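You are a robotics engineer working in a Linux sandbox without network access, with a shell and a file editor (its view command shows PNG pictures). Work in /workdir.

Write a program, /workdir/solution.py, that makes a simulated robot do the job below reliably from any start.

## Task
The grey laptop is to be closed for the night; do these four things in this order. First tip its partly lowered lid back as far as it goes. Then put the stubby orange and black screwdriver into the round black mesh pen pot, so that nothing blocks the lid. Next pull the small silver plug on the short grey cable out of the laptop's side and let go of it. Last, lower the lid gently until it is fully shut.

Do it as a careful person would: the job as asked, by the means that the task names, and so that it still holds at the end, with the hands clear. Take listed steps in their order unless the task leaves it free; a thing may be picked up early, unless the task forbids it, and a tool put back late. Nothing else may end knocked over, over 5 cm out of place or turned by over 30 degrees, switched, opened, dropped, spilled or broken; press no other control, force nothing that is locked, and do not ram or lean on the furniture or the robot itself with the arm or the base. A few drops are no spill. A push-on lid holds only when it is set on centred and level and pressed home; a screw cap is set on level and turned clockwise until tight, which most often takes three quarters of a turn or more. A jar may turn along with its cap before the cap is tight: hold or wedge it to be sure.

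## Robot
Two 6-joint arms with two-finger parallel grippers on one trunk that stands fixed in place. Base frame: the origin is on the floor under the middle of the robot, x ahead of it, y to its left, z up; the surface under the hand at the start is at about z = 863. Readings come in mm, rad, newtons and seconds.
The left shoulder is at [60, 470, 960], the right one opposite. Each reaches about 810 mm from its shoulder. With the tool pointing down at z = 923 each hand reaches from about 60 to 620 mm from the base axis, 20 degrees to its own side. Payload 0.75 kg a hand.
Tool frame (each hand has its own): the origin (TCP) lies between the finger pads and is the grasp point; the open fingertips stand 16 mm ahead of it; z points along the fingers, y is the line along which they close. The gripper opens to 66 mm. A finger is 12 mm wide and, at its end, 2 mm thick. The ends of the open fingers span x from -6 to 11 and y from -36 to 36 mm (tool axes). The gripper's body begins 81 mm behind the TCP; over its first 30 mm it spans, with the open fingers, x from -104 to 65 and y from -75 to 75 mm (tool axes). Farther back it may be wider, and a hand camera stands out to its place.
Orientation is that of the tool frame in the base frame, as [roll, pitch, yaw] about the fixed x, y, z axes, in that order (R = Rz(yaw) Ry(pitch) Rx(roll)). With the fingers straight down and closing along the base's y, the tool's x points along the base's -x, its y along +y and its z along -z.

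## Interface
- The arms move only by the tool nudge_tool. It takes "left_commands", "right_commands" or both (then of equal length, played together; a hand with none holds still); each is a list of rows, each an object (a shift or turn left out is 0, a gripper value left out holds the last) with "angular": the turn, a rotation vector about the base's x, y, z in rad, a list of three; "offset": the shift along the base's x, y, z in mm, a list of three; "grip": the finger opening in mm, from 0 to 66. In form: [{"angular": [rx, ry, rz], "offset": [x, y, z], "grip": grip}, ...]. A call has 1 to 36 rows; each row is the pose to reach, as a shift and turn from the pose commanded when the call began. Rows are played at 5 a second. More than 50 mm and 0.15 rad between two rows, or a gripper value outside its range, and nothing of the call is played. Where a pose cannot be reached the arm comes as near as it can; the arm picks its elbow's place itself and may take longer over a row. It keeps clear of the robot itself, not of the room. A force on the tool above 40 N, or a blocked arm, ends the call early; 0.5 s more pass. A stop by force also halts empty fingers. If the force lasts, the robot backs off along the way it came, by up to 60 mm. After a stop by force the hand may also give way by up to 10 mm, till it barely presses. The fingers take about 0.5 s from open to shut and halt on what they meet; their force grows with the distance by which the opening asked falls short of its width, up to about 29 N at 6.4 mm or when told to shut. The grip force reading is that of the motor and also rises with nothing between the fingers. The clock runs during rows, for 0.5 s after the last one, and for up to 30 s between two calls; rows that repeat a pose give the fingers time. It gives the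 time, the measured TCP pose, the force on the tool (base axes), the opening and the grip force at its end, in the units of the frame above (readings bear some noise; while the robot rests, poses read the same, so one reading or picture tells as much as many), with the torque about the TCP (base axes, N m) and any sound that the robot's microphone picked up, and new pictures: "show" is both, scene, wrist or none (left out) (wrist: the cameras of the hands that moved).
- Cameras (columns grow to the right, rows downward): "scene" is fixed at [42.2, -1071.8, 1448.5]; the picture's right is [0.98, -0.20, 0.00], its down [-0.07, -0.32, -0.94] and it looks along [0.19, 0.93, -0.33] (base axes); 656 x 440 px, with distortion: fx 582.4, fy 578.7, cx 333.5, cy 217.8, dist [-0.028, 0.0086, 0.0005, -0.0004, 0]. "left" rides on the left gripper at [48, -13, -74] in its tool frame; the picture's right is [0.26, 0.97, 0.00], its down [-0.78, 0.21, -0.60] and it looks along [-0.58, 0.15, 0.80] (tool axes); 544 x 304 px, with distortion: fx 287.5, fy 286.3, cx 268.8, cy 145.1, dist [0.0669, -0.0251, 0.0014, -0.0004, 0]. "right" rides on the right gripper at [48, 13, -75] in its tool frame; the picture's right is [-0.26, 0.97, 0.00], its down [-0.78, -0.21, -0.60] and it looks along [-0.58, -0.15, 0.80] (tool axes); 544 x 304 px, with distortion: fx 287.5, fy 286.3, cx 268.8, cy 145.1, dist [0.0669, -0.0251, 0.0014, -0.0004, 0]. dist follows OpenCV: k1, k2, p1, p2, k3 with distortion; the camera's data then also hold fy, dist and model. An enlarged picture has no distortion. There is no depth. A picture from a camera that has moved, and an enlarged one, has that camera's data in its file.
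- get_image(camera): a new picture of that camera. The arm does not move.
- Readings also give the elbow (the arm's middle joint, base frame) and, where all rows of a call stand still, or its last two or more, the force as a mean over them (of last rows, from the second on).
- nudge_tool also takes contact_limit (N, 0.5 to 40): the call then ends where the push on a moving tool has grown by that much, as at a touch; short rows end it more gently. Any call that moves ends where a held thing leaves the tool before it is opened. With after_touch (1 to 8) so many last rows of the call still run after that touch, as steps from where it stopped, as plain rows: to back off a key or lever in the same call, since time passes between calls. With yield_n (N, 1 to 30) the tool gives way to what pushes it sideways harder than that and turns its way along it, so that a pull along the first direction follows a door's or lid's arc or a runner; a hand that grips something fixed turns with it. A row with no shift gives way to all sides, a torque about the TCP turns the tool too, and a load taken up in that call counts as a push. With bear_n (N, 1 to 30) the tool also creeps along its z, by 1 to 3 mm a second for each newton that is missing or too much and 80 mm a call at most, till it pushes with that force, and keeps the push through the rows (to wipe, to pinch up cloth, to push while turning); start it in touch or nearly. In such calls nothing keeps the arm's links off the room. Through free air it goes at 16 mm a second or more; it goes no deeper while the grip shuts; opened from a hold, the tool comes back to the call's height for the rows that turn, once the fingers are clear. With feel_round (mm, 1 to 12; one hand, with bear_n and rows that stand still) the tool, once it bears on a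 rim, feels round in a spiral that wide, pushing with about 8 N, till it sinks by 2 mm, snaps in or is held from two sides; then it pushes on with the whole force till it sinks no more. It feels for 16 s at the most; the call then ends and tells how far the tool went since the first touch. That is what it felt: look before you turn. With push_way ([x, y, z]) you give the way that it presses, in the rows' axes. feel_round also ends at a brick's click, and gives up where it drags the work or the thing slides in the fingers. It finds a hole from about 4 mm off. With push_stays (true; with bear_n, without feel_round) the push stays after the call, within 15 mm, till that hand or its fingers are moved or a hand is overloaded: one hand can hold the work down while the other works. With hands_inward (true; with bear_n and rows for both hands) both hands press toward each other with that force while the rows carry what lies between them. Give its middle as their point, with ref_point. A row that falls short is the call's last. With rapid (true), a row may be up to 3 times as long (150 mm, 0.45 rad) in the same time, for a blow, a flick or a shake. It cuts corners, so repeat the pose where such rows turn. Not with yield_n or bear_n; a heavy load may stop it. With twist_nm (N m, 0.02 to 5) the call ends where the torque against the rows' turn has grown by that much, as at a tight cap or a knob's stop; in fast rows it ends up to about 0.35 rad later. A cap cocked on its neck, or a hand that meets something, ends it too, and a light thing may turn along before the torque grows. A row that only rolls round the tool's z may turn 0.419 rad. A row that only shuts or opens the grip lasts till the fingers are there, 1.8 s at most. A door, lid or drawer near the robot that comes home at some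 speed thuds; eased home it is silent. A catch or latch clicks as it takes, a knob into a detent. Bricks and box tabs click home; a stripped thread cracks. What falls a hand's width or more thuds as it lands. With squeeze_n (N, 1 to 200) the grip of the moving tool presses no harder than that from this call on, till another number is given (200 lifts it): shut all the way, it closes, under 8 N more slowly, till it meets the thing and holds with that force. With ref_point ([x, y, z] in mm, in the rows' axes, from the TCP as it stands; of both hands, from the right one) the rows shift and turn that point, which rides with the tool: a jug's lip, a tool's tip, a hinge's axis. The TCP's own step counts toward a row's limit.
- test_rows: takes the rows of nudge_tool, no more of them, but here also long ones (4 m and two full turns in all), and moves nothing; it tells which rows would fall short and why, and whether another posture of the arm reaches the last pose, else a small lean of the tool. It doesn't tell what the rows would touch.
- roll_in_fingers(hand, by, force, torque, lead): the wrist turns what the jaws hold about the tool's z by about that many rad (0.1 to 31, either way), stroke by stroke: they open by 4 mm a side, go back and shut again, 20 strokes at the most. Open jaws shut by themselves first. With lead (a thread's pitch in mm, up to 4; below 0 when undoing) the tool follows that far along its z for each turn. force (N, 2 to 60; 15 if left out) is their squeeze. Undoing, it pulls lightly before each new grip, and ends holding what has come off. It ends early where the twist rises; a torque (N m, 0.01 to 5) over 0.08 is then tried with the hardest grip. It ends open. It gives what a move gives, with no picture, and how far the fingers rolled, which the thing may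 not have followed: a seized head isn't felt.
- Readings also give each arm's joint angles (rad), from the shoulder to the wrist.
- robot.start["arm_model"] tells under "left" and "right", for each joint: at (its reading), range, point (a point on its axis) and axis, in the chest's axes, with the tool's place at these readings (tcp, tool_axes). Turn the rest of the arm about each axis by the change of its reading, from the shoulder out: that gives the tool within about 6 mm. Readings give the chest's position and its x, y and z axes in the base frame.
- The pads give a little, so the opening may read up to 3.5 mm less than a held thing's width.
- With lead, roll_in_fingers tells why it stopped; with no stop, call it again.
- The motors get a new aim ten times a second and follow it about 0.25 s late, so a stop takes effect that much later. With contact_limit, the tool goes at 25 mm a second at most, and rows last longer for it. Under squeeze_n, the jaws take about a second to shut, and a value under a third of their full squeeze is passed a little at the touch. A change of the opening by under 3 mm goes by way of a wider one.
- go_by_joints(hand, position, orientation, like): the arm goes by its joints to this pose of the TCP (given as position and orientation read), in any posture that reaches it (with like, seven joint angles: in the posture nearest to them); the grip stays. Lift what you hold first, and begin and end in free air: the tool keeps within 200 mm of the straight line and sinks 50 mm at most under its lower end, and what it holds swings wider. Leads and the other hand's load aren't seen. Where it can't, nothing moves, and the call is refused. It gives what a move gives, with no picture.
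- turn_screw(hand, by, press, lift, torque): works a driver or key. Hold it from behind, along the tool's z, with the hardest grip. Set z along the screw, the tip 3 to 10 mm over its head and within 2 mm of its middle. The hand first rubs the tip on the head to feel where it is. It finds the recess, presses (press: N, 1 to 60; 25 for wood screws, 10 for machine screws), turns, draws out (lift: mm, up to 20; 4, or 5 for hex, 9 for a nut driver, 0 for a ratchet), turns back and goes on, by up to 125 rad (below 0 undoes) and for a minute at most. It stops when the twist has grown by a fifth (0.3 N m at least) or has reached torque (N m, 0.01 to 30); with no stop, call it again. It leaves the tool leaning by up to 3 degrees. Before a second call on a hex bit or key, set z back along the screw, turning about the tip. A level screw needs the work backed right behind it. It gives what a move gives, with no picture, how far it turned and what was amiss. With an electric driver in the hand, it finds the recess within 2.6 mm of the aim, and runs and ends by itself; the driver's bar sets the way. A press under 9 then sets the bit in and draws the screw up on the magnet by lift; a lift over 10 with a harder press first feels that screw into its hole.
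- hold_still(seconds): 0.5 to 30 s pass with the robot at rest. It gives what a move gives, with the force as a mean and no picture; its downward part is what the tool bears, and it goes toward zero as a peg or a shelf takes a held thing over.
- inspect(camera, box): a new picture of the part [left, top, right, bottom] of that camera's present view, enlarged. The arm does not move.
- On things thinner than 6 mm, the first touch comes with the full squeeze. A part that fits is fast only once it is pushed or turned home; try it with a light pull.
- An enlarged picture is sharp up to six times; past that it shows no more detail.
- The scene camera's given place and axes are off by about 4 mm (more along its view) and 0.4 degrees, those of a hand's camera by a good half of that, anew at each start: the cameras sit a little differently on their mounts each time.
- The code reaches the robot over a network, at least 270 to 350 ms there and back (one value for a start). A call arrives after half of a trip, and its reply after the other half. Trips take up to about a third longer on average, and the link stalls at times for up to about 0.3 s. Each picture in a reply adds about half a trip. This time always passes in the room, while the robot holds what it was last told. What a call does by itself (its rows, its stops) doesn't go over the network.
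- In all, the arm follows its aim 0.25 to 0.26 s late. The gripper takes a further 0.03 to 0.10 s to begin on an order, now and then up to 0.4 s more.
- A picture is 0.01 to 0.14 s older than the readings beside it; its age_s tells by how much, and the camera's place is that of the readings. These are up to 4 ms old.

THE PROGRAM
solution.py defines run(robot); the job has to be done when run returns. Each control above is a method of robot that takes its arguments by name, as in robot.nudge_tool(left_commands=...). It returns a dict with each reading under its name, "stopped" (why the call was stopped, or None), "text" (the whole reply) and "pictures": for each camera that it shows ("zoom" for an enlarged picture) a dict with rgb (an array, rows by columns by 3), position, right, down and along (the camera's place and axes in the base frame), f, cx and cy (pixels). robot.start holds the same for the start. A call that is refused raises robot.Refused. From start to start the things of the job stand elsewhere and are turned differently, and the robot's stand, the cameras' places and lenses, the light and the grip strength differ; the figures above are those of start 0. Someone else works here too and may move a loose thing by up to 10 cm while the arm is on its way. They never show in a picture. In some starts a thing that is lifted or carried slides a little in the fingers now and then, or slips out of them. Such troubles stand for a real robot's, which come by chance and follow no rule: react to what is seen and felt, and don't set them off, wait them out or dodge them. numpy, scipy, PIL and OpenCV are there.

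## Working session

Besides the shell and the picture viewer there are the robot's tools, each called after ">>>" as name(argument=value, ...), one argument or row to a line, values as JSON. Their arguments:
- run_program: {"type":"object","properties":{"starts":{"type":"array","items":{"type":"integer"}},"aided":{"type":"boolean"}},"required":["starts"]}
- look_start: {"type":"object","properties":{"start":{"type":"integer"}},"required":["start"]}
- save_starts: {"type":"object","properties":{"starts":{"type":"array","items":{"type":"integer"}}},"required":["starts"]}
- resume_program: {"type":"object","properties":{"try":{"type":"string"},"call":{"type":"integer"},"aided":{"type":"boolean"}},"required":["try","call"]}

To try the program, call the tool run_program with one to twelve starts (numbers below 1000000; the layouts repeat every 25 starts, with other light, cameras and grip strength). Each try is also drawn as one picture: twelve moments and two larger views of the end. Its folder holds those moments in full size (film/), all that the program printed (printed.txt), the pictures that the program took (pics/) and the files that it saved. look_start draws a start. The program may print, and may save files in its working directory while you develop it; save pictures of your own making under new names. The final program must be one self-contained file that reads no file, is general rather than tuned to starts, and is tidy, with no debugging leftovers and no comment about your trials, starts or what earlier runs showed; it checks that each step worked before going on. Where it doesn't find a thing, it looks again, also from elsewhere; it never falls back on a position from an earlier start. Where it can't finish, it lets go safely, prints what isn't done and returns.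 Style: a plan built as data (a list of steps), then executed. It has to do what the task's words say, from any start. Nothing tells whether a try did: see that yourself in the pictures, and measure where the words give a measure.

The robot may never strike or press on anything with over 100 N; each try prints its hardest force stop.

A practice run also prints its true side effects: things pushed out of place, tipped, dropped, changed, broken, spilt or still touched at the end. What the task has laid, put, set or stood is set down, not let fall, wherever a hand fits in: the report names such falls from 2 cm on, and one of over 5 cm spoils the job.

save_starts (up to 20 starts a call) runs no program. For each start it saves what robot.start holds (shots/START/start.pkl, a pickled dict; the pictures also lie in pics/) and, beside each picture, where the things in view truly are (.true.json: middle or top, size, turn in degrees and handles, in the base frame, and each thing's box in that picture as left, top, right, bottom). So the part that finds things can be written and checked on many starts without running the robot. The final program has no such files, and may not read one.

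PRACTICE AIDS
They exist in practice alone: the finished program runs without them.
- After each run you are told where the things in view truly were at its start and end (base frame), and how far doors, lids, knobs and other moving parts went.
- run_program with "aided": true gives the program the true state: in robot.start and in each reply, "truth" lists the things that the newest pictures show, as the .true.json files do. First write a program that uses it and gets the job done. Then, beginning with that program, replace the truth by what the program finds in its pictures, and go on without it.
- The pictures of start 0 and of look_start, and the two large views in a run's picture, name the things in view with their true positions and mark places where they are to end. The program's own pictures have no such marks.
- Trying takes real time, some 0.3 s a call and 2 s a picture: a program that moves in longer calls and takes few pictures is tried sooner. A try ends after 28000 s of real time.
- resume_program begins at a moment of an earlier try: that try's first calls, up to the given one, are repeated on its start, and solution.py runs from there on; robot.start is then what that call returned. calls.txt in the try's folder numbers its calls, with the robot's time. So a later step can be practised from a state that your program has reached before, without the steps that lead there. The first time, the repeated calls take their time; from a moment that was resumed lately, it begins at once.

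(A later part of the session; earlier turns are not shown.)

```bash
cd /workdir; cat src/e_bench.py src/f_job.py
```

```text
# ---------------------------------------------------------------- the workplace

HAND_BODY = np.vstack([grid([-104, -70], [-30, 0, 30], [-81, -115, -150]),
                       grid([-35, 0, 35], [-75, -38, 0, 38, 75], [-81, -115]),
                       grid([65], [-35, 0, 35], [-81, -115]),
                       grid([-35, 35], [-40, 40], [-150, -190, -230])])
FINGERS = {opening: np.vstack([finger_outline(side, opening, length) for side, length in grid((1, -1), (30, 65))])
           for opening in (OPEN, HANDLE_GAP)}
BODY_MARGIN, FINGER_MARGIN, LADEN_MARGIN = 22.0, 10.0, 14.0
APRON_FRONT, APRON_SIDE, APRON_HEIGHT, CLUTTER_HEIGHT = 170.0, 90.0, 18.0, 90.0


class Bench:
    """The robot, what is known of the things before it, and safe ways to move among them."""

    def __init__(self, robot):
        self.robot = robot
        self.left, self.right = Arm(robot, "left"), Arm(robot, "right")
        self.left.other, self.right.other = self.right, self.left
        self.frame = self.lid = self.pot = None
        self.out = {self.left, self.right}

    def clearance(self, arm, pose, working=False):
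        """The room in mm that the hand has to spare; working fingers may go down to the deck."""
        load = [] if arm.load is None else [arm.load.hold + length * arm.load.axis for length in (35, HOLD_TO_TIP)]
        points = pose.p + np.vstack([HAND_BODY, FINGERS[HANDLE_GAP if working or load else OPEN], *load]) @ pose.R.T
        is_body = np.arange(len(points)) < len(HAND_BODY)
        x, y, z = points.T
        inside = np.minimum(x + DEPTH, HALF_WIDTH + APRON_SIDE - abs(y))
        off_pot = np.inf
        if self.pot is not None:
            inside = np.minimum(x + DEPTH + APRON_FRONT, HALF_WIDTH + APRON_SIDE - abs(y))
            off_pot = np.maximum(np.hypot(x - self.pot[0], y - self.pot[1]) - POT_RADIUS, z - POT_HEIGHT)
        off_bench = np.maximum(np.minimum(inside, z - APRON_HEIGHT), z - CLUTTER_HEIGHT)
        off_bench[working & ~is_body] = np.inf
        radius = np.clip((z - HINGE_Z) * np.sin(self.lid) - x * np.cos(self.lid), 0, LID_LENGTH)
        off_lid = np.linalg.norm(points - on_lid(self.lid, radius, np.clip(y, -HALF_WIDTH, HALF_WIDTH)), axis=1)
        room = np.minimum(off_bench, np.minimum(off_pot, off_lid - LID_THICKNESS) - (LADEN_MARGIN if load else 0))
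        margins = np.where(is_body, BODY_MARGIN, FINGER_MARGIN)
        if working:
            return (room - margins / 2).min()
        return (room - margins).min() - arm.doubt

    def route(self, arm, end):
        """Joint angles on a clear way to a pose, with no more of a detour than needed, or None."""
        start, routes = arm.pose, []
        bottom = min(start.p[2], end.p[2])
        for rise, back in sorted(grid((0, 30, 60, 100, 150, 210), (0, 55, 110)), key=sum):
            detour = [shifted(pose, (bottom + rise - pose.p[2]) * Z - back * X)
                      for pose in (start, end) if rise + back > 0 and pose.p[2] <= bottom + rise]
            stops, path = [start, *filter(arm.reaches, detour), end], []
            for first, second in zip(stops, stops[1:]):
                low, high = arm.joints_for(first), arm.joints_for(second)
                count = int(max(abs(high - low).max() / 0.11, np.linalg.norm(second.p - first.p) / 30)) + 1
                path += list(np.linspace(low, high, 4 * count + 1)[1:])
            room = np.array([self.clearance(arm, arm.pose_at(joints)) for joints in path])
            room[:8] -= min(self.clearance(arm, start), 0)
            room[-8:] -= min(self.clearance(arm, end), 0)
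            routes.append((room.min(), path[3::4]))
            if room.min() > -1:
                break
        room, path = max(routes, key=lambda route: route[0])
        return path if room > -FINGER_MARGIN / 2 else None

    def travel(self, arm, pose):
        """Take a hand to a pose, with the other out of the way; False if something stops it."""
        for other in self.out - {arm}:
            self.park(other)
        self.out = {arm}
        return self.follow(arm, pose)

    def follow(self, arm, pose):
        path = self.route(arm, pose)
        if path is None:
            raise Trouble(f"the {arm.side} arm has no clear way")
        return arm.arrive(path)

    def park(self, arm):
        if not self.follow(arm, arm.pose_at(PARKED)):
            raise Trouble(f"the {arm.side} arm is blocked")
        self.out.discard(arm)

    def go_see(self, arm, target, distance, lean, azimuth):
        """Bring a hand's camera to bear on a place, from as near that direction as it can."""
        past_fingers, past_load = [-0.37, -0.1 * arm.sign, 0.93], [-0.22, -0.52 * arm.sign, 0.83]
        sight = arm.mount.p + distance * unit(past_fingers if arm.load is None else past_load)
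        changes = grid(np.arange(-120, 121, 15) * DEG, np.arange(-16, 41, 8) * DEG)
        for swing, tip in sorted(changes, key=lambda change: np.hypot(change[0], 2 * change[1])):
            pose = placing(sight, target, tilted(azimuth + swing, lean + tip - 22 * DEG))
            if arm.reaches(pose, AMPLE_SPARE) and self.clearance(arm, pose) > 0 and self.route(arm, pose):
                return self.travel(arm, pose)
        return False

    def survey(self, arm, vantages):
        return [arm.look() for vantage in vantages if self.go_see(arm, *vantage)]

    def snapshots(self, arm, vantages):
        return [arm.snapshot() for vantage in vantages if self.go_see(arm, *vantage)]

    def get_bearings(self, arm):
        """Look at the screen from afar, then at the keyboard, until the arm knows where its hand is."""
        shots = []
        for looks in (((-120, 30), (20, 12)), ((-170, 20), (100, 25)), ((-80, 45), (-30, 0))):
            if arm.doubt == ROUGH:
                shots += self.snapshots(arm, [([-130, arm.sign * y, DECK_Z], 400, 38 * DEG, arm.sign * azimuth * DEG)
                                              for y, azimuth in looks])
                self.lid = arm.take_far_fix(shots, self.lid)
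        for distance in (250, 200, 300):
            if arm.doubt == FAIR:
                arm.take_first_fixes(self.snapshots(arm, [
                    ([x, 0, KEY_Z], distance - nearer, lean * DEG, arm.sign * azimuth * DEG)
                    for x, nearer, lean, azimuth in ((-95, 0, 42, 20), (-80, 20, 52, 55), (-40, 0, 50, 5))]))
        if arm.doubt != SURE:
            raise Trouble(f"the {arm.side} camera does not find the screen and keyboard")

    def locate_laptop(self):
        """Find the screen with the scene camera, else with the hands' cameras from several places."""
        def scene():
            picture = self.robot.get_image(camera="scene")["pictures"]["scene"]
            return View(picture, camera_pose(picture)), 10

        def views():
            yield scene()
            for arm in (self.right, self.left):
                arm.refer_to(BENCH)
                arm.play(np.linspace(arm.joints, PARKED, 15))
            yield scene()
            for arm in (self.right, self.left):
                for y, azimuth in ((-250, 45), (-150, 30), (-80, 15), (-150, 0)):
                    self.out.add(arm)
                    arm.move(Pose(np.array([200, arm.sign * y, 300]), tilted(arm.sign * azimuth * DEG, 35 * DEG)), speed=150)
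                    yield scene()
                    shot = arm.snapshot()
                    yield View(shot[0], camera_pose(shot[0]), arm.view_of(*shot).free), 20
                arm.play(np.linspace(arm.joints, PARKED, 15))

        for view, slack in views():
            found = find_laptop(view, slack)
            NOTE("laptop", found and (found[0].p, np.arctan2(found[0].R[1, 0], found[0].R[0, 0]) / DEG, found[1] / DEG))  #DEV
            if found:
                self.frame, self.lid = found[0], min(found[1], LID_STOP)
                for arm in (self.right, self.left):
                    arm.refer_to(self.frame)
                return
        raise Trouble("the laptop's screen is not to be seen")

    def measure_lid(self):
        """Measure the lid's angle from the side; False where no open lid shows."""
        arm = self.left
        for vantages in (((52, 65), (45, 50)), ((58, 80), (40, 35))):
            views = self.survey(arm, [([-30, 30 * arm.sign, 20], 280, lean * DEG, arm.sign * azimuth * DEG)
                                      for lean, azimuth in vantages])
            angles = [angle for angle in map(lid_angle, views) if angle is not None]
            if angles:
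                self.lid = min(np.mean(angles), LID_STOP)
                return True
        return False

    def stand_back(self):
        """Open and park the hands; where no clear way is known, lift the hand instead."""
        for arm in list(self.out):
            try:
                arm.grip(OPEN, squeeze_n=FULL_SQUEEZE)
                if self.frame is not None:
                    self.park(arm)
            except (Trouble, self.robot.Refused):
                arm.move(shifted(arm.pose, 40 * Z - 40 * arm.pose.R[:, 2]), speed=60)


# ---------------------------------------------------------------- the lid

LID_TOUCH_Y, PUSH_RADIUS, HOOK_RADIUS = 80.0, 190.0, 188.0
PUSHER = FINGERTIP + 5 * X
HOOK = PUSHER + OPEN / 2 * Y


def lid_sweep(arm, contact, arc):
    """Poses that carry a point of the left hand along (angle, radius) pairs round the hinge."""
    poses = [placing(contact, on_lid(angle, radius, LID_TOUCH_Y),
                     tilted(-np.pi / 2, np.interp(angle / DEG, (0, 80, 125), (20, 32, 42)) * DEG))
             for angle, radius in arc]
    if not all(arm.reaches(pose, spare=0) for pose in poses):
        raise Trouble("the lid is out of reach")
    return poses


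def tip_lid_back(bench, attempt):
    """Push the top of the screen along its arc with shut fingers, slowly at the end."""
    arm = bench.left
    bench.get_bearings(arm)
    before, end = bench.lid - 13 * DEG, LID_STOP + (1 + attempt) * DEG
    arc = [(angle, PUSH_RADIUS) for angle in np.linspace(before, end, 25)]
    above, *push, eased, away = lid_sweep(arm, PUSHER, [(before, 250), *arc, (end - 6 * DEG, 192), (end - 25 * DEG, 215)])
    if not bench.travel(arm, above):
        return
    arm.grip(1.5)
    if arm.move(*push[:-3], speed=60):
        arm.move(*push[-3:], speed=12)
    NOTE("pushed", arm.pose.p - push[-1].p); DEVSHOT(bench, arm)  #DEV
    bench.lid = LID_STOP
    arm.move(shifted(arm.pose, eased.p - push[-1].p), speed=20)
    arm.move(shifted(arm.pose, away.p - eased.p))
    arm.grip(OPEN)


def lid_is_back(bench):
    if not bench.measure_lid():
        raise Trouble("the lid is not to be seen")
    return bench.lid > LID_STOP - 1.5 * DEG


def shut_lid(bench, attempt):
    """Hook the far finger over the lid's edge, draw it down, and ease it home."""
    arm = bench.left
    bench.get_bearings(arm)
    if bench.lid > 60 * DEG and not bench.measure_lid():
        raise Trouble("the lid is not to be seen")
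    home = (LID_THICKNESS - 5 - 3 * attempt) / HOOK_RADIUS
    angles = np.r_[np.arange(bench.lid + 11 * DEG, 10 * DEG, -4 * DEG), 8 * DEG, home]
    radii = np.interp(angles / DEG, (90, 140), (HOOK_RADIUS, HOOK_RADIUS + 9))
    poses = lid_sweep(arm, HOOK, zip(angles, radii))
    above = shifted(poses[0], 60 * Z)
    if not (bench.travel(arm, above) and arm.settle(above, 3)):
        return
    if arm.move(*poses[:-1], speed=70):
        arm.move(poses[-1], speed=3)
    x, _, z = arm.pose.p + arm.pose.R @ HOOK
    bench.lid = max(np.arctan2(z - HINGE_Z - LID_THICKNESS, -x), 0)
    NOTE("home", x, z); DEVSHOT(bench, arm)  #DEV
    arm.move(shifted(arm.pose, 70 * Z), speed=60)


def lid_is_shut(bench):
    """The finger came down to the height of a shut lid, and neither screen nor keys show."""
    arm = bench.left
    bench.go_see(arm, [-90, 0, KEY_Z], 290, 40 * DEG, -25 * DEG)
    if arm.take_fix(*arm.snapshot()) and bench.measure_lid():
        return False
    return bench.lid < DEG


# ---------------------------------------------------------------- the screwdriver

Grasp = namedtuple("Grasp", "arm tilt flip roll rest", defaults=(0.0, None))
POT_LEAN, POT_SHIFT, LIFT = 24 * DEG, 10.0, 35.0
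REST_X, HANDY_AZIMUTH = -178.0, 60 * DEG


def locate_pot(bench):
    """Look for the pot round the laptop, beginning on the side of the arm that is to fill it."""
    arm = bench.right
    for x, y in ((-230, -150), (-110, -230), (-280, -20), (-330, -200), (0, -230), (-260, 130)):
        place = [x, y, POT_HEIGHT / 2]
        views = bench.survey(arm, [(place, 290, 20 * DEG, arm.bearing(place) + swing * DEG) for swing in (-25, 25)])
        pot = find_pot(views, place, 130)
        if pot is not None:
            bench.pot = pot
            return
    raise Trouble("the pen pot is not to be seen")


def look_into_pot(bench):
    """A fresh view down into the pot, which is sought anew if it has been moved."""
    arm = bench.right
    for _ in range(3):
        views = bench.survey(arm, [(bench.pot + 60 * Z, 250, 4 * DEG, arm.bearing(bench.pot))])
        was, pot = bench.pot, find_pot(views, bench.pot, 60)
        if pot is None:
            locate_pot(bench)
            continue
        bench.pot = pot
        if np.linalg.norm(pot - was) < 20:
            return views[0]
    raise Trouble("there is no view into the pen pot")


def sight_screwdriver(bench, arm, place, distance, lean, needed):
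    vantages = [(place, distance, lean, arm.bearing(place) - arm.sign * swing * DEG) for swing in (0, 40)]
    views = bench.survey(arm, vantages)
    return find_screwdriver(views, needed) or find_screwdriver(views[-1:], needed)


def locate_screwdriver(bench):
    """Search the deck, then the bench round it; what is glimpsed is made sure of from straight above."""
    searches = [(bench.right, -130, 0), (bench.right, -90, -80), (bench.left, -120, 70),
                (bench.right, -150, -210), (bench.right, -260, -60), (bench.left, -240, 100),
                (bench.left, -110, 220), (bench.right, -290, -190)]
    for arm, x, y in searches:
        bench.get_bearings(arm)
        glimpse = sight_screwdriver(bench, arm, [x, y, DECK_Z], 290, 30 * DEG, 0.55)
        if glimpse:
            middle = glimpse.hold + 25 * level(glimpse.azimuth)
            screwdriver = sight_screwdriver(bench, arm, middle, 240, 15 * DEG, 0.84)
            if screwdriver:
                return screwdriver
    return None


def contact(grasp):
    """Where the handle is to lie between the fingers; a rolled hand has to stay higher."""
    return PAD + 12 * abs(grasp.roll) * Z


def holding(grasp, screwdriver, rolled=True):
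    roll = about_x(grasp.roll if rolled else 0)
    R = about_z(screwdriver.azimuth) @ roll @ tilted(0, grasp.tilt) @ about_z(grasp.flip)
    return placing(contact(grasp), screwdriver.hold, R)


def backed_off(pose, distance=60):
    return shifted(pose, distance * (0.25 * Z - 0.85 * pose.R[:, 2]))


def can_take(bench, grasp, screwdriver):
    pose = holding(grasp, screwdriver)
    poses = (pose, backed_off(pose), shifted(pose, LIFT * Z))
    return all(map(grasp.arm.reaches, poses)) and all(bench.clearance(grasp.arm, p, working=True) > 0 for p in poses)


def way_into_pot(bench, grasp, coming_from):
    """Poses that lower the screwdriver tip first and leaning, till the fingers near the rim."""
    arm, ways = grasp.arm, []
    upended = grasp._replace(tilt=grasp.tilt + RESTING_DIP + POT_LEAN - np.pi / 2)
    depth = np.interp(-upended.tilt / DEG, (0, 20, 30, 40, 50), (17, 15, 9, 3, -2))
    for azimuth in np.arange(0, 360, 15) * DEG:
        way = [holding(upended, Screwdriver(bench.pot - back * level(azimuth) + (POT_HEIGHT + height) * Z, azimuth), rolled=False)
               for back, height in ((28, 110), (28, 55), (POT_SHIFT, 25), (POT_SHIFT, -depth))]
        if all(map(arm.reaches, way)) and bench.clearance(arm, way[0]) > 0:
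            joints = arm.joints_for(way[0])
            ways.append((np.linalg.norm(joints - arm.joints_for(coming_from)) + abs(joints[5]) / 2, way))
    return min(ways, key=lambda way: way[0])[1] if ways else None


def grasp_for_pot(bench, screwdriver):
    """A hold from behind the butt, which lets the screwdriver be stood in the pot, or None."""
    for tilt, flip in grid(np.array([38, 44, 33]) * DEG, (0, np.pi)):
        grasp = Grasp(bench.right, tilt, flip)
        if can_take(bench, grasp, screwdriver) and way_into_pot(bench, grasp, holding(grasp, screwdriver)):
            return grasp
    return None


def grasp_for_turning(bench, screwdriver):
    """A hold and a rest in front of the keys that lead to grasp_for_pot in the fewest moves."""
    rests = [Screwdriver(np.array([REST_X, y, DECK_Z + HOLD_RADIUS]), HANDY_AZIMUTH + off * DEG)
             for y, off in grid((85, 50, 15, -40, -85), sorted(range(-160, 181, 20), key=abs))]
    grasps = [Grasp(arm, tilt * DEG, flip) for tilt, flip in grid(sorted(range(-60, 61, 12), key=abs), (0, np.pi))
              for arm in (bench.right, bench.left)]
    serves = np.array([[can_take(bench, grasp, rest) for rest in rests] for grasp in grasps])
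    goals = np.array([all(grasp_for_pot(bench, rest._replace(azimuth=rest.azimuth + off)) for off in (-0.15, 0.15))
                      for rest in rests])
    for rolls in ((0,), (8, -8, 15, -15)):
        useful = serves & goals
        for _ in range(3):
            for roll, (grasp, rest) in itertools.product(rolls, np.argwhere(useful)):
                grasp = grasps[grasp]._replace(roll=roll * DEG, rest=rests[rest])
                if can_take(bench, grasp, screwdriver):
                    return grasp
            useful = serves & serves[useful.any(1)].any(0)
    return None


def holds_screwdriver(arm):
    if not 22 < arm.opening < 40:
        arm.load = None
    return arm.load is not None


def pick_up(bench, grasp, screwdriver):
    """Close in with a fresh look at each stop, take it off the keys lightly, then grip it hard."""
    arm = grasp.arm
    pick = holding(grasp, screwdriver)
    arm.grip(HANDLE_GAP)
    if not bench.travel(arm, backed_off(pick)):
        return False
    for distance, allowed in ((45, 30), (0, 10)):
        screwdriver = find_screwdriver([arm.look()], 0.74, screwdriver)
        if screwdriver is None:
            return False
        planned, pick = pick, holding(grasp, screwdriver)
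        strayed = distance_apart(pick, planned, 40) > allowed
        if strayed or not arm.reaches(pick, spare=0) or not arm.settle(backed_off(pick, distance), 2):
            return False
    NOTE("at pick", arm.pose.p - pick.p); DEVSHOT(bench, arm)  #DEV
    arm.grip(0, squeeze_n=6)
    arm.load = Load(contact(grasp), about_z(screwdriver.azimuth) @ about_y(RESTING_DIP) @ X @ pick.R)
    if holds_screwdriver(arm):
        arm.move(shifted(arm.pose, 6 * Z), speed=30)
        arm.grip(0, squeeze_n=FULL_SQUEEZE)
        arm.move(shifted(pick, LIFT * Z), speed=60)
        DEVSHOT(bench, arm)  #DEV
    return holds_screwdriver(arm)


def let_go(arm, opening):
    arm.grip(opening, squeeze_n=FULL_SQUEEZE)
    arm.load = None
    arm.move(backed_off(arm.pose), speed=60)
    arm.grip(OPEN)


def lay_down(bench, grasp, rest):
    arm, down = grasp.arm, holding(grasp, rest, rolled=rest is not grasp.rest)
    for _ in range(2):
        if holds_screwdriver(arm) and bench.travel(arm, shifted(down, LIFT * Z)):
            arm.settle(shifted(down, 10 * Z), 3)
            arm.move(shifted(down, -Z), speed=20)
            DEVSHOT(bench, arm)  #DEV
            break
    let_go(arm, HANDLE_GAP)


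def lower_into_pot(bench, grasp):
    """Go down into the pot while it is seen to stay in place; True once the tip is at its floor."""
    arm = grasp.arm
    way = way_into_pot(bench, grasp, arm.pose)
    if way is None:
        raise Trouble("the pen pot is out of reach")
    if not bench.travel(arm, way[0]):
        return False
    for pose in way[1:-1]:
        if not arm.move(pose, speed=60) or pot_has_left(arm.look(), bench.pot):
            break
        DEVSHOT(bench)  #DEV
    else:
        if arm.move(way[-1], speed=40):
            NOTE("in pot", arm.pose.p - way[3].p); DEVSHOT(bench, arm)  #DEV
            return True
    arm.move(shifted(arm.pose, (way[0].p[2] - arm.pose.p[2]) * Z), speed=60)
    return False


def carry_to_pot(bench, grasp):
    for _ in range(3):
        if lower_into_pot(bench, grasp):
            return let_go(grasp.arm, 41)
        if holds_screwdriver(grasp.arm):
            look_into_pot(bench)
        if not holds_screwdriver(grasp.arm):
            return grasp.arm.grip(OPEN)
    raise Trouble("the screwdriver does not go into the pen pot")


def stow_screwdriver(bench, attempt):
    """Take the screwdriver by its butt, after turning it round if need be, and stand it in the pot."""
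    bench.get_bearings(bench.right)
    if bench.pot is None:
        locate_pot(bench)
    for _ in range(6):
        screwdriver = locate_screwdriver(bench)
        if screwdriver is None:
            if screwdriver_is_stowed(bench):
                return
            raise Trouble("the screwdriver is not to be seen")
        grasp = grasp_for_pot(bench, screwdriver) or grasp_for_turning(bench, screwdriver)
        if grasp is None:
            raise Trouble("the screwdriver lies where no hand can take it")
        NOTE("grasp", grasp.arm.side, grasp.tilt / DEG, grasp.flip, grasp.rest)  #DEV
        bench.get_bearings(grasp.arm)
        if not pick_up(bench, grasp, screwdriver):
            let_go(grasp.arm, HANDLE_GAP)
            continue
        try:
            if grasp.rest is None:
                carry_to_pot(bench, grasp)
                return
            lay_down(bench, grasp, grasp.rest)
        finally:
            if holds_screwdriver(grasp.arm):
                lay_down(bench, grasp, screwdriver)


def screwdriver_is_stowed(bench):
    area = orange_in_pot(look_into_pot(bench), bench.pot)
    NOTE("orange in pot", area)  #DEV
    return area > 120


# ---------------------------------------------------------------- the plug

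PLUG_GAP, PULL = 24.0, 30.0


def plug_grasp(arm, plug):
    """The most upright pose in reach with the fingertips astride the plug, just off the bench."""
    tips = np.vstack([finger_outline(side, PLUG_GAP, 0) for side in (1, -1)])
    for lean, tilt in ((0, 10), (4, 12), (8, 15), (12, 20), (16, 25), (20, 28), (25, 30)):
        R = about_y(-lean * DEG) @ tilted(np.pi / 2, tilt * DEG)
        height = 0.5 - (tips @ R.T)[:, 2].min()
        pad = FINGERTIP + Z * (plug[2] - height - (R @ FINGERTIP)[2]) / R[2, 2]
        pose = placing(pad, plug - 2.5 * Y, R)
        if all(map(arm.reaches, (pose, backed_off(pose), shifted(pose, -PULL * Y)))):
            return pose
    raise Trouble("the plug is out of reach")


def locate_plug(bench):
    arm = bench.right
    bench.get_bearings(arm)
    for distance, lean, azimuth in ((190, 25, 80), (170, 35, 50), (220, 20, 20)):
        for view in bench.survey(arm, [(SOCKET - 22 * Y, distance, lean * DEG, azimuth * DEG)]):
            plug = find_plug(view)
            if plug:
                return plug
    raise Trouble("the plug is not to be seen")


def is_out(plug):
    front = plug.middle + PLUG_LENGTH / 2 * level(plug.turn + np.pi / 2)
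    return np.linalg.norm(front - SOCKET) > PLUG_TONGUE + 6


def pull_plug(bench, attempt):
    """Pinch the plug's body from above, draw it straight out and leave it on the bench."""
    arm = bench.right
    plug = locate_plug(bench)
    if is_out(plug) or not bench.travel(arm, backed_off(plug_grasp(arm, plug.middle))):
        return
    arm.grip(PLUG_GAP + 10)
    for distance in (30, 14):
        arm.settle(backed_off(plug_grasp(arm, plug.middle), distance), 2)
        plug = find_plug(arm.look()) or plug
    arm.grip(PLUG_GAP)
    grasp = shifted(plug_grasp(arm, plug.middle), -attempt * Z)
    arm.settle(grasp, 1.5, speed=25)
    NOTE("at plug", arm.pose.p - grasp.p, grasp.R[:, 2]); DEVSHOT(bench, arm)  #DEV
    if abs(arm.grip(0) - PLUG_WIDTH + 1) < 4:
        DEVSHOT(bench, arm)  #DEV
        arm.move(shifted(arm.pose, -PULL * Y), speed=15)
        NOTE("pulled", arm.pose.p - grasp.p, arm.opening); DEVSHOT(bench, arm)  #DEV
    let_go(arm, PLUG_GAP)


def plug_is_out(bench):
    return is_out(locate_plug(bench))


# ---------------------------------------------------------------- the plan

Step = namedtuple("Step", "name act is_done attempts")
PLAN = [
    Step("tip the lid back", tip_lid_back, lid_is_back, 3),
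    Step("put the screwdriver into the pen pot", stow_screwdriver, screwdriver_is_stowed, 5),
    Step("pull the plug", pull_plug, plug_is_out, 4),
    Step("shut the lid", shut_lid, lid_is_shut, 3),
]


def carry_out(bench, step):
    """Do a step until its check holds; after trouble, look at everything afresh once."""
    troubled = False
    for attempt in range(step.attempts):
        NOTE("STEP", step.name, attempt)  #DEV
        try:
            if bench.frame is None:
                bench.locate_laptop()
            step.act(bench, attempt)
            if step.is_done(bench):
                return
        except Trouble:
            NOTE("TROUBLE", traceback.format_exc())  #DEV
            if troubled:
                raise
            troubled = True
            bench.stand_back()
            bench.frame = bench.pot = None
    raise Trouble("the check kept failing")


def run(robot):
    bench = Bench(robot)
    DEVBENCH(bench)  #DEV
    for number, step in enumerate(PLAN):
        try:
            carry_out(bench, step)
        except (Trouble, robot.Refused) as trouble:
            print(f"Stopped: {trouble}. Not done: {', '.join(left.name for left in PLAN[number:])}.")
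            break
    bench.stand_back()
```

```bash
cd /workdir; cat src/a_geom.py src/b_vision.py
```

```text
"""Close the laptop for the night: lid back, screwdriver into the pot, plug out, lid shut.

The laptop is found by its lit screen. All places are then kept in the laptop's frame (mm):
the origin lies on the bench under the middle of the hinge, x points to the laptop's back,
y to its left and z up. The arms' readings are off by degrees, so each wrist picture that
shows the keyboard is used to work out where that hand truly is.
"""
import itertools
from collections import namedtuple

import cv2
import numpy as np
from scipy.ndimage import map_coordinates
from scipy.optimize import least_squares
from scipy.spatial import cKDTree
from scipy.spatial.transform import Rotation

X, Y, Z = np.eye(3)
DEG = np.pi / 180
BENCH_Z = 863.0

# The laptop. Places on the lid are given by their distance from the hinge.
HALF_WIDTH, DEPTH, DECK_Z, KEY_Z, HINGE_Z = 150.0, 213.0, 12.0, 13.5, 14.0
LID_LENGTH, LID_THICKNESS, LID_STOP = 210.0, 4.5, 130 * DEG
PAGE_HALF_WIDTH, PAGE_FROM, PAGE_TO = 145.5, 29.5, 195.0
KEY_WIDTHS = [[1, 1, 1, 1.15, 5.2, 1.15, 1, 1, 1, 1], [2.25] + [1] * 10 + [2.25],
              [1.75] + [1] * 11 + [1.75], [1.5] + [1] * 13, [1] * 13 + [1.5], [1.5] + [1] * 13]
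KEYS = np.array([[-113.6 + 17.55 * i, 137.75 - 19 * (sum(row[:j]) + width / 2), KEY_Z]
                 for i, row in enumerate(KEY_WIDTHS) for j, width in enumerate(row) if width < 3])
KEY_TREE = cKDTree(KEYS)
SOCKET = np.array([-43.0, -HALF_WIDTH, 7.0])
PLUG_WIDTH, PLUG_LENGTH, PLUG_TONGUE = 11.0, 19.0, 7.0

# The screwdriver: its handle's radius by the distance from the butt, and where it is held.
HANDLE = np.array([[0, 0], [1, 7], [3, 12], [5.5, 15.5], [8.5, 17.3], [16, 17.3], [25, 16.5],
                   [33, 15], [41, 13], [45, 13.2], [49, 13.5], [52.5, 11.5], [53.5, 3]])
BLACK_FROM, BLACK_TO, STEEL_TO = 8.5, 41.0, 79.0
HOLD_AT, HOLD_RADIUS, HOLD_TO_TIP = 16.0, 17.3, 78.0
CANDS = []  #DEV
RESTING_DIP, HANDLE_GAP = 6 * DEG, 49.0

# The pen pot.
POT_RADIUS, POT_HEIGHT, POT_FLOOR = 40.0, 98.0, 4.0

# The arm and its hand (tool frame).
UPPER_ARM, FOREARM, HAND_LENGTH, ELBOW_CRANK = 305.9, 300.0, 199.7, 0.196
JOINT_LOW = np.array([-0.7, -1.3, 0.33, -3.02, 0.2, -3.02])
JOINT_HIGH = np.array([2.0, 1.21, 2.8, 3.02, 2.19, 3.02])
JOINT_SPARE = np.array([0.1, 0.04, 0.22, 0.12, 0.06, 0.12])
AMPLE_SPARE = np.array([0.1, 0.04, 0.34, 0.12, 0.08, 0.12])
JOINT_PLAY = np.array([0.0025, 0.019, 0.008, 0.002, 0.004, 0.003])
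PARKED = np.array([0.3, -0.4, 1.6, 0.0, 1.9, 0.3])
OPEN, FULL_SQUEEZE = 66.0, 200
FINGERTIP = np.array([2.0, 0.0, 16.0])
PAD = np.array([1.5, 0.0, 7.0])

Pose = namedtuple("Pose", "p R")
Screwdriver = namedtuple("Screwdriver", "hold azimuth")
Load = namedtuple("Load", "hold axis")
Plug = namedtuple("Plug", "middle turn")
BENCH = Pose(BENCH_Z * Z, np.eye(3))


class Trouble(Exception):
    """A step cannot be finished."""


# ---------------------------------------------------------------- geometry

def unit(v):
    v = np.asarray(v, float)
    return v / np.linalg.norm(v, axis=-1, keepdims=True)


def about_z(angle):
    c, s = np.cos(angle), np.sin(angle)
    return np.array([[c, -s, 0], [s, c, 0], [0, 0, 1]])


def about_x(angle):
    c, s = np.cos(angle), np.sin(angle)
    return np.array([[1, 0, 0], [0, c, -s], [0, s, c]])


def about_y(angle):
    c, s = np.cos(angle), np.sin(angle)
    return np.array([[c, 0, s], [0, 1, 0], [-s, 0, c]])


def turn_between(start, end):
    return Rotation.from_matrix(end @ start.T).as_rotvec()


def distance_apart(first, second, lever):
    """How far two poses differ, in mm; their turn counts at the end of a lever."""
    return np.linalg.norm(first.p - second.p) + lever * np.linalg.norm(turn_between(first.R, second.R))


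def level(azimuth):
    return np.stack([np.cos(azimuth), np.sin(azimuth), np.zeros_like(azimuth)], -1)


def tilted(azimuth, tilt):
    """Tool axes with the fingers tilted from straight down toward an azimuth, closing level."""
    return about_z(azimuth) @ about_y(np.pi - tilt)


def placing(tool_point, place, R):
    """The pose with the axes R that has a point of the tool at a place."""
    return Pose(np.asarray(place, float) - R @ tool_point, R)


def shifted(pose, offset):
    return Pose(pose.p + offset, pose.R)


def on_lid(angle, radius, y):
    return np.stack(np.broadcast_arrays(-radius * np.cos(angle), y, HINGE_Z + radius * np.sin(angle)), -1)


def grid(*axes):
    return np.stack(np.meshgrid(*axes, indexing="ij"), -1).reshape(-1, len(axes)).astype(float)


def climb(score, start, steps, rounds=5):
    """Maximise a score that takes many parameter rows at once, on ever finer grids."""
    best = np.asarray(start, float)
    moves = grid(*[(0, -step, step) for step in steps])
    for _ in range(rounds):
        for _ in range(8):
            pick = np.argmax(score(best + moves))
            if pick == 0:
                break
            best = best + moves[pick]
        moves = moves / 2
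    return best, float(score(best[None])[0])


def forward(sign, q):
    """The tool's pose from the shoulder; sign is 1 for the right arm and -1 for the left."""
    waist = about_z(sign * q[0])
    forearm = waist @ about_y(q[1] + q[2])
    R = forearm @ about_z(sign * q[3]) @ about_y(q[4]) @ about_z(sign * q[5])
    upper = waist @ about_y(q[1] + ELBOW_CRANK)
    return Pose(UPPER_ARM * upper[:, 2] + FOREARM * forearm[:, 2] + HAND_LENGTH * R[:, 2], R)


def inverse(sign, pose):
    """The elbow-up joint angles for a pose from the shoulder; out of reach, a straight arm."""
    wrist = pose.p - HAND_LENGTH * pose.R[:, 2]
    span = min(np.linalg.norm(wrist), UPPER_ARM + FOREARM - 0.01)
    waist = np.arctan2(wrist[1], wrist[0])
    rise = np.arccos((UPPER_ARM ** 2 + span ** 2 - FOREARM ** 2) / (2 * UPPER_ARM * span))
    bend = np.arccos((span ** 2 - UPPER_ARM ** 2 - FOREARM ** 2) / (2 * UPPER_ARM * FOREARM))
    shoulder = np.arctan2(np.hypot(*wrist[:2]), wrist[2]) - rise - ELBOW_CRANK
    elbow = bend + ELBOW_CRANK
    M = (about_z(waist) @ about_y(shoulder + elbow)).T @ pose.R
    return np.array([sign * waist, shoulder, elbow, sign * np.arctan2(M[1, 2], M[0, 2]),
                     np.arccos(np.clip(M[2, 2], -1, 1)), sign * np.arctan2(M[2, 1], -M[2, 0])])


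def sag(q):
    """How far the arm's own weight draws its joints past their commands."""
    forearm = np.sin(q[1] + q[2]) + 0.25 * np.sin(q[1] + q[2] + q[4])
    return np.array([0, 0.0173 * np.sin(q[1] + ELBOW_CRANK) + 0.0107 * forearm, 0.009 * forearm, 0, 0, 0])


def finger_outline(side, opening, length):
    """Corners of the last part of a finger, as its own camera sees them against the room."""
    return np.array([[6.9 + 0.23 * length, 1.8 + 0.36 * length, 16 - length], [6.9, 1.8, 16],
                     [6.9, 0.3, 16], [-3.0, 0.3, 16],
                     [-3.0 - 0.34 * length, 0.3 + 0.09 * length, 16 - length]]
                    ) * [1, side, 1] + side * opening / 2 * Y


# ---------------------------------------------------------------- pictures

def camera_pose(picture):
    axes = np.column_stack([picture["right"], picture["down"], picture["along"]])
    return Pose(np.array(picture["position"], float), Rotation.from_matrix(axes).as_matrix())


class View:
    """A picture with the pose of its camera; free marks the pixels that no finger covers."""

    def __init__(self, picture, pose, free=None):
        self.picture, self.pose = picture, pose
        self.rgb = np.ascontiguousarray(picture["rgb"], np.uint8)
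        self.focal = np.array([picture["f"], picture.get("fy", picture["f"])], float)
        self.centre = np.array([picture["cx"], picture["cy"]], float)
        self.dist = np.array(picture.get("dist", np.zeros(5)), float)
        self.free = np.ones(self.rgb.shape[:2], np.float32) if free is None else free

    def project(self, points):
        local = (np.asarray(points, float) - self.pose.p) @ self.pose.R
        depth = np.maximum(local[..., 2], 1e-3)
        x, y = local[..., 0] / depth, local[..., 1] / depth
        k1, k2, p1, p2, k3 = self.dist
        rr = np.minimum(x * x + y * y, 1.5)
        gain = 1 + rr * (k1 + rr * (k2 + rr * k3)) + np.clip(2 * (p1 * y + p2 * x), -0.1, 0.1)
        return np.stack([x * gain + p2 * rr, y * gain + p1 * rr], -1) * self.focal + self.centre

    def rays(self, pixels):
        ideal = (np.asarray(pixels, float).reshape(-1, 1, 2) - self.centre) / self.focal
        ideal = cv2.undistortPoints(ideal, np.eye(3), self.dist).reshape(-1, 2)
        return unit(np.c_[ideal, np.ones(len(ideal))]) @ self.pose.R.T

    def sample(self, image, points):
        pixels = self.project(points)
        return map_coordinates(image, [pixels[..., 1], pixels[..., 0]], np.float32, order=1)

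    def cover(self, points):
        """Mark what a convex body hides as not free."""
        pixels = np.clip(self.project(points).reshape(-1, 2), -3e4, 3e4).astype(np.int32)
        cv2.fillConvexPoly(self.free, cv2.convexHull(pixels), 0)

    def from_above(self, image, xs, ys, z):
        """An image laid on a level plane: its values, where they are seen, and their places."""
        places = grid(xs, ys, [z]).reshape(len(xs), len(ys), 3)
        return self.sample(image, places), self.sample(self.free, places) > 0.99, places


def meet_level(origin, rays, z):
    return origin + rays * ((z - origin[2]) / np.minimum(rays[:, 2:], -1e-3))


def page_outline(view):
    """Rays to the outline of the light blue page that fills the screen, or None."""
    rgb = cv2.GaussianBlur(view.rgb, (0, 0), 0.7).astype(np.float32)
    red, green, blue = rgb.transpose(2, 0, 1)
    bluish = (blue > 1.12 * red) & (blue > 1.08 * green) & (blue < 2.2 * red) & (green > 70)
    core = cv2.erode(bluish.astype(np.uint8), np.ones((9, 9))) > 0
    if core.sum() < 150:
        return None
    page = (bluish & (green > 0.78 * np.percentile(green[core], 70))).astype(np.uint8)
    page = cv2.morphologyEx(page, cv2.MORPH_OPEN, np.ones((5, 5)))
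    contours = cv2.findContours(page, cv2.RETR_EXTERNAL, cv2.CHAIN_APPROX_NONE)[0]
    if not contours:
        return None
    largest = max(map(cv2.contourArea, contours))
    pixels = np.vstack([c[:, 0] for c in contours if cv2.contourArea(c) >= 0.25 * largest])
    inside = cv2.erode(view.free, np.ones((5, 5)), borderValue=0)[pixels[:, 1], pixels[:, 0]] > 0
    return view.rays(pixels[inside][::3]) if inside.sum() > 90 else None


def beyond_page(eye, rays, angle):
    """The angle by which each ray passes outside each of the page's four edges."""
    corners = on_lid(np.asarray(angle)[..., None], np.array([PAGE_FROM, PAGE_FROM, PAGE_TO, PAGE_TO]),
                     PAGE_HALF_WIDTH * np.array([1, -1, -1, 1])) - eye
    return rays @ unit(np.cross(corners, np.roll(corners, -1, -2))).swapaxes(-1, -2)


def edges_traced(beyond):
    """How many of the page's edges an outline runs along, given in pixels beyond each; 0 if it strays."""
    inner, outer = np.sort(beyond, 1)[:, -2:].T
    if np.mean(abs(outer) < 2.5) < 0.55 or np.mean(outer > 4) > 0.1:
        return 0
    return np.count_nonzero((abs(beyond[inner < -4]) < 2.5).sum(0) >= max(3, 0.025 * len(beyond)))


def find_laptop(view, slack):
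    """The laptop's rough frame and lid angle from a view whose place is known to within slack."""
    rays = page_outline(view)
    if rays is None:
        return None

    def beyond(v):
        R = about_z(v[2])
        eye = (view.pose.p + v[4] * Z - [v[0], v[1], BENCH_Z]) @ R
        return beyond_page(eye, rays @ R, v[3]) * view.focal[0] + 0.5

    def misfit(v):
        return np.r_[beyond(v).max(1), v[4] / slack]

    middle = meet_level(view.pose.p, rays.mean(0, keepdims=True), BENCH_Z + 115)[0]
    fits = []
    for yaw, angle in itertools.product(np.arange(-60, 61, 30) * DEG, (65 * DEG, 115 * DEG)):
        hinge = middle - about_z(yaw) @ on_lid(angle, 112, 0)
        v = [hinge[0], hinge[1], yaw, angle, 0]
        for tolerance in (8, 1.5):
            fit = least_squares(misfit, v, x_scale=[10, 10, 0.05, 0.05, 10], loss="cauchy",
                                f_scale=tolerance, max_nfev=40)
            v = fit.x
        if abs(v[4]) < 4 * slack and 20 * DEG < v[3] < LID_STOP + 10 * DEG:
            fits.append(fit)
    fit = min(fits, key=lambda f: f.cost, default=None)
    if fit is None or edges_traced(beyond(fit.x)) < 4:
        return None
    return Pose(np.array([fit.x[0], fit.x[1], BENCH_Z]), about_z(fit.x[2])), fit.x[3]


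def page_fit(eye, rays, angles, blur):
    """For each lid angle, the share of the outline that lies on the page's edges."""
    misfit = beyond_page(eye, rays, angles).max(-1) + 0.1 * DEG
    return np.exp(-(misfit / blur) ** 2 / 2).mean(-1)


def lid_angle(view):
    """How far the lid is open, or None where the screen does not show it plainly."""
    rays = page_outline(view)
    if rays is None:
        return None
    angles = np.arange(10, 145, 0.25) * DEG
    fits = page_fit(view.pose.p, rays, angles, 0.4 * DEG)
    best = angles[fits.argmax()]
    NOTE("  lid fit", best / DEG, fits.max(), fits[abs(angles - best) > 6 * DEG].max())  #DEV
    return best if fits.max() > fits[abs(angles - best) > 6 * DEG].max() + 0.08 else None


def key_legends(view, margin):
    """Places on the plane of the keys where a small light mark shows."""
    pitch = 2 / 3
    low, high = KEYS.min(0) - 10 - margin, KEYS.max(0) + 10 + margin
    grey, seen, places = view.from_above(view.rgb[..., 1], np.arange(low[0], high[0], pitch),
                                         np.arange(low[1], high[1], pitch), KEY_Z)
    ground = np.log(cv2.medianBlur(grey.astype(np.uint8), 21).astype(np.float32) + 12)
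    ink = np.clip(cv2.GaussianBlur(np.log(grey + 12), (0, 0), 0.8) - ground - 0.12, 0, 0.35)
    ink = cv2.GaussianBlur(ink, (0, 0), 3.2 / pitch, sigmaY=2.4 / pitch)
    peaks = (ink == cv2.dilate(ink, np.ones((17, 17)))) & (ink > 0.02)
    return places[peaks & (cv2.erode(seen.astype(np.uint8), np.ones((11, 11)), borderValue=0) > 0)]


def keyboard_matches(marks, margin):
    """A few different ways to turn, scale and shift the marks so that most lie on keys."""
    spots = np.ones((1000, 1000), np.uint8)
    spots[tuple(np.round(KEYS[:, :2] + 500).astype(int).T)] = 0
    nearness = np.exp(-cv2.distanceTransform(spots, cv2.DIST_L2, 5) ** 2 / 18)
    shifts = grid(*[np.arange(-margin, margin + 1, 2.5)] * 2, [0])
    middle = marks.mean(0)
    shapes = [(marks - middle) @ about_z(turn).T * scale + middle
              for turn, scale in grid(np.arange(-8, 9, 2) * DEG, np.arange(0.88, 1.13, 0.04))]
    cells = (np.clip(shape[:, :2] + shifts[:, None, :2] + 500.5, 0, 999).astype(int) for shape in shapes)
    votes = np.array([nearness[cell[..., 0], cell[..., 1]].sum(1) for cell in cells])
    matches = [marks]
    for _ in range(margin // 9):
        shape, shift = np.unravel_index(votes.argmax(), votes.shape)
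        matches.append(shapes[shape] + shifts[shift])
        votes[:, np.linalg.norm(shifts - shifts[shift], axis=1) < 9] = 0
    return matches


def fit_mount(pictures, mount):
    """The camera's place on the hand, from the outline of the open fingers in its pictures."""
    view = View(pictures[0], mount)
    greys = [cv2.GaussianBlur(np.asarray(p["rgb"]).max(2).astype(np.float32), (0, 0), 0.8)
             for p in pictures]
    light = np.max(greys, 0)
    points, normals = [], []
    for side in (1, -1):
        corners = finger_outline(side, OPEN, 22)
        inside = view.project(corners).mean(0)
        for k, count in ((0, 14), (2, 10), (3, 14)):
            start, end = view.project(corners[k:k + 2])
            normal = unit([end[1] - start[1], start[0] - end[0]])
            points += list(np.linspace(corners[k], corners[k + 1], count + 2)[1:-1])
            normals += [normal * np.sign(normal @ (start - inside))] * count

    def contrast(shifts, width):
        pixels = view.project(np.array(points) - shifts[:, None])
        outer, inner = (map_coordinates(light, (pixels + w * np.array(normals)).T[::-1], order=1)
                        for w in (width, -width))
        return ((outer - inner) / (outer + 30)).mean(0) - 1e-4 * (shifts ** 2).sum(1)

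    shifts = grid(*[np.arange(-7, 7.1, 1.0)] * 3)
    shift, score = climb(lambda s: contrast(s, 1.0), shifts[contrast(shifts, 2.5).argmax()], [0.5] * 3)
    return shifted(mount, shift) if score > 0.12 else mount
```

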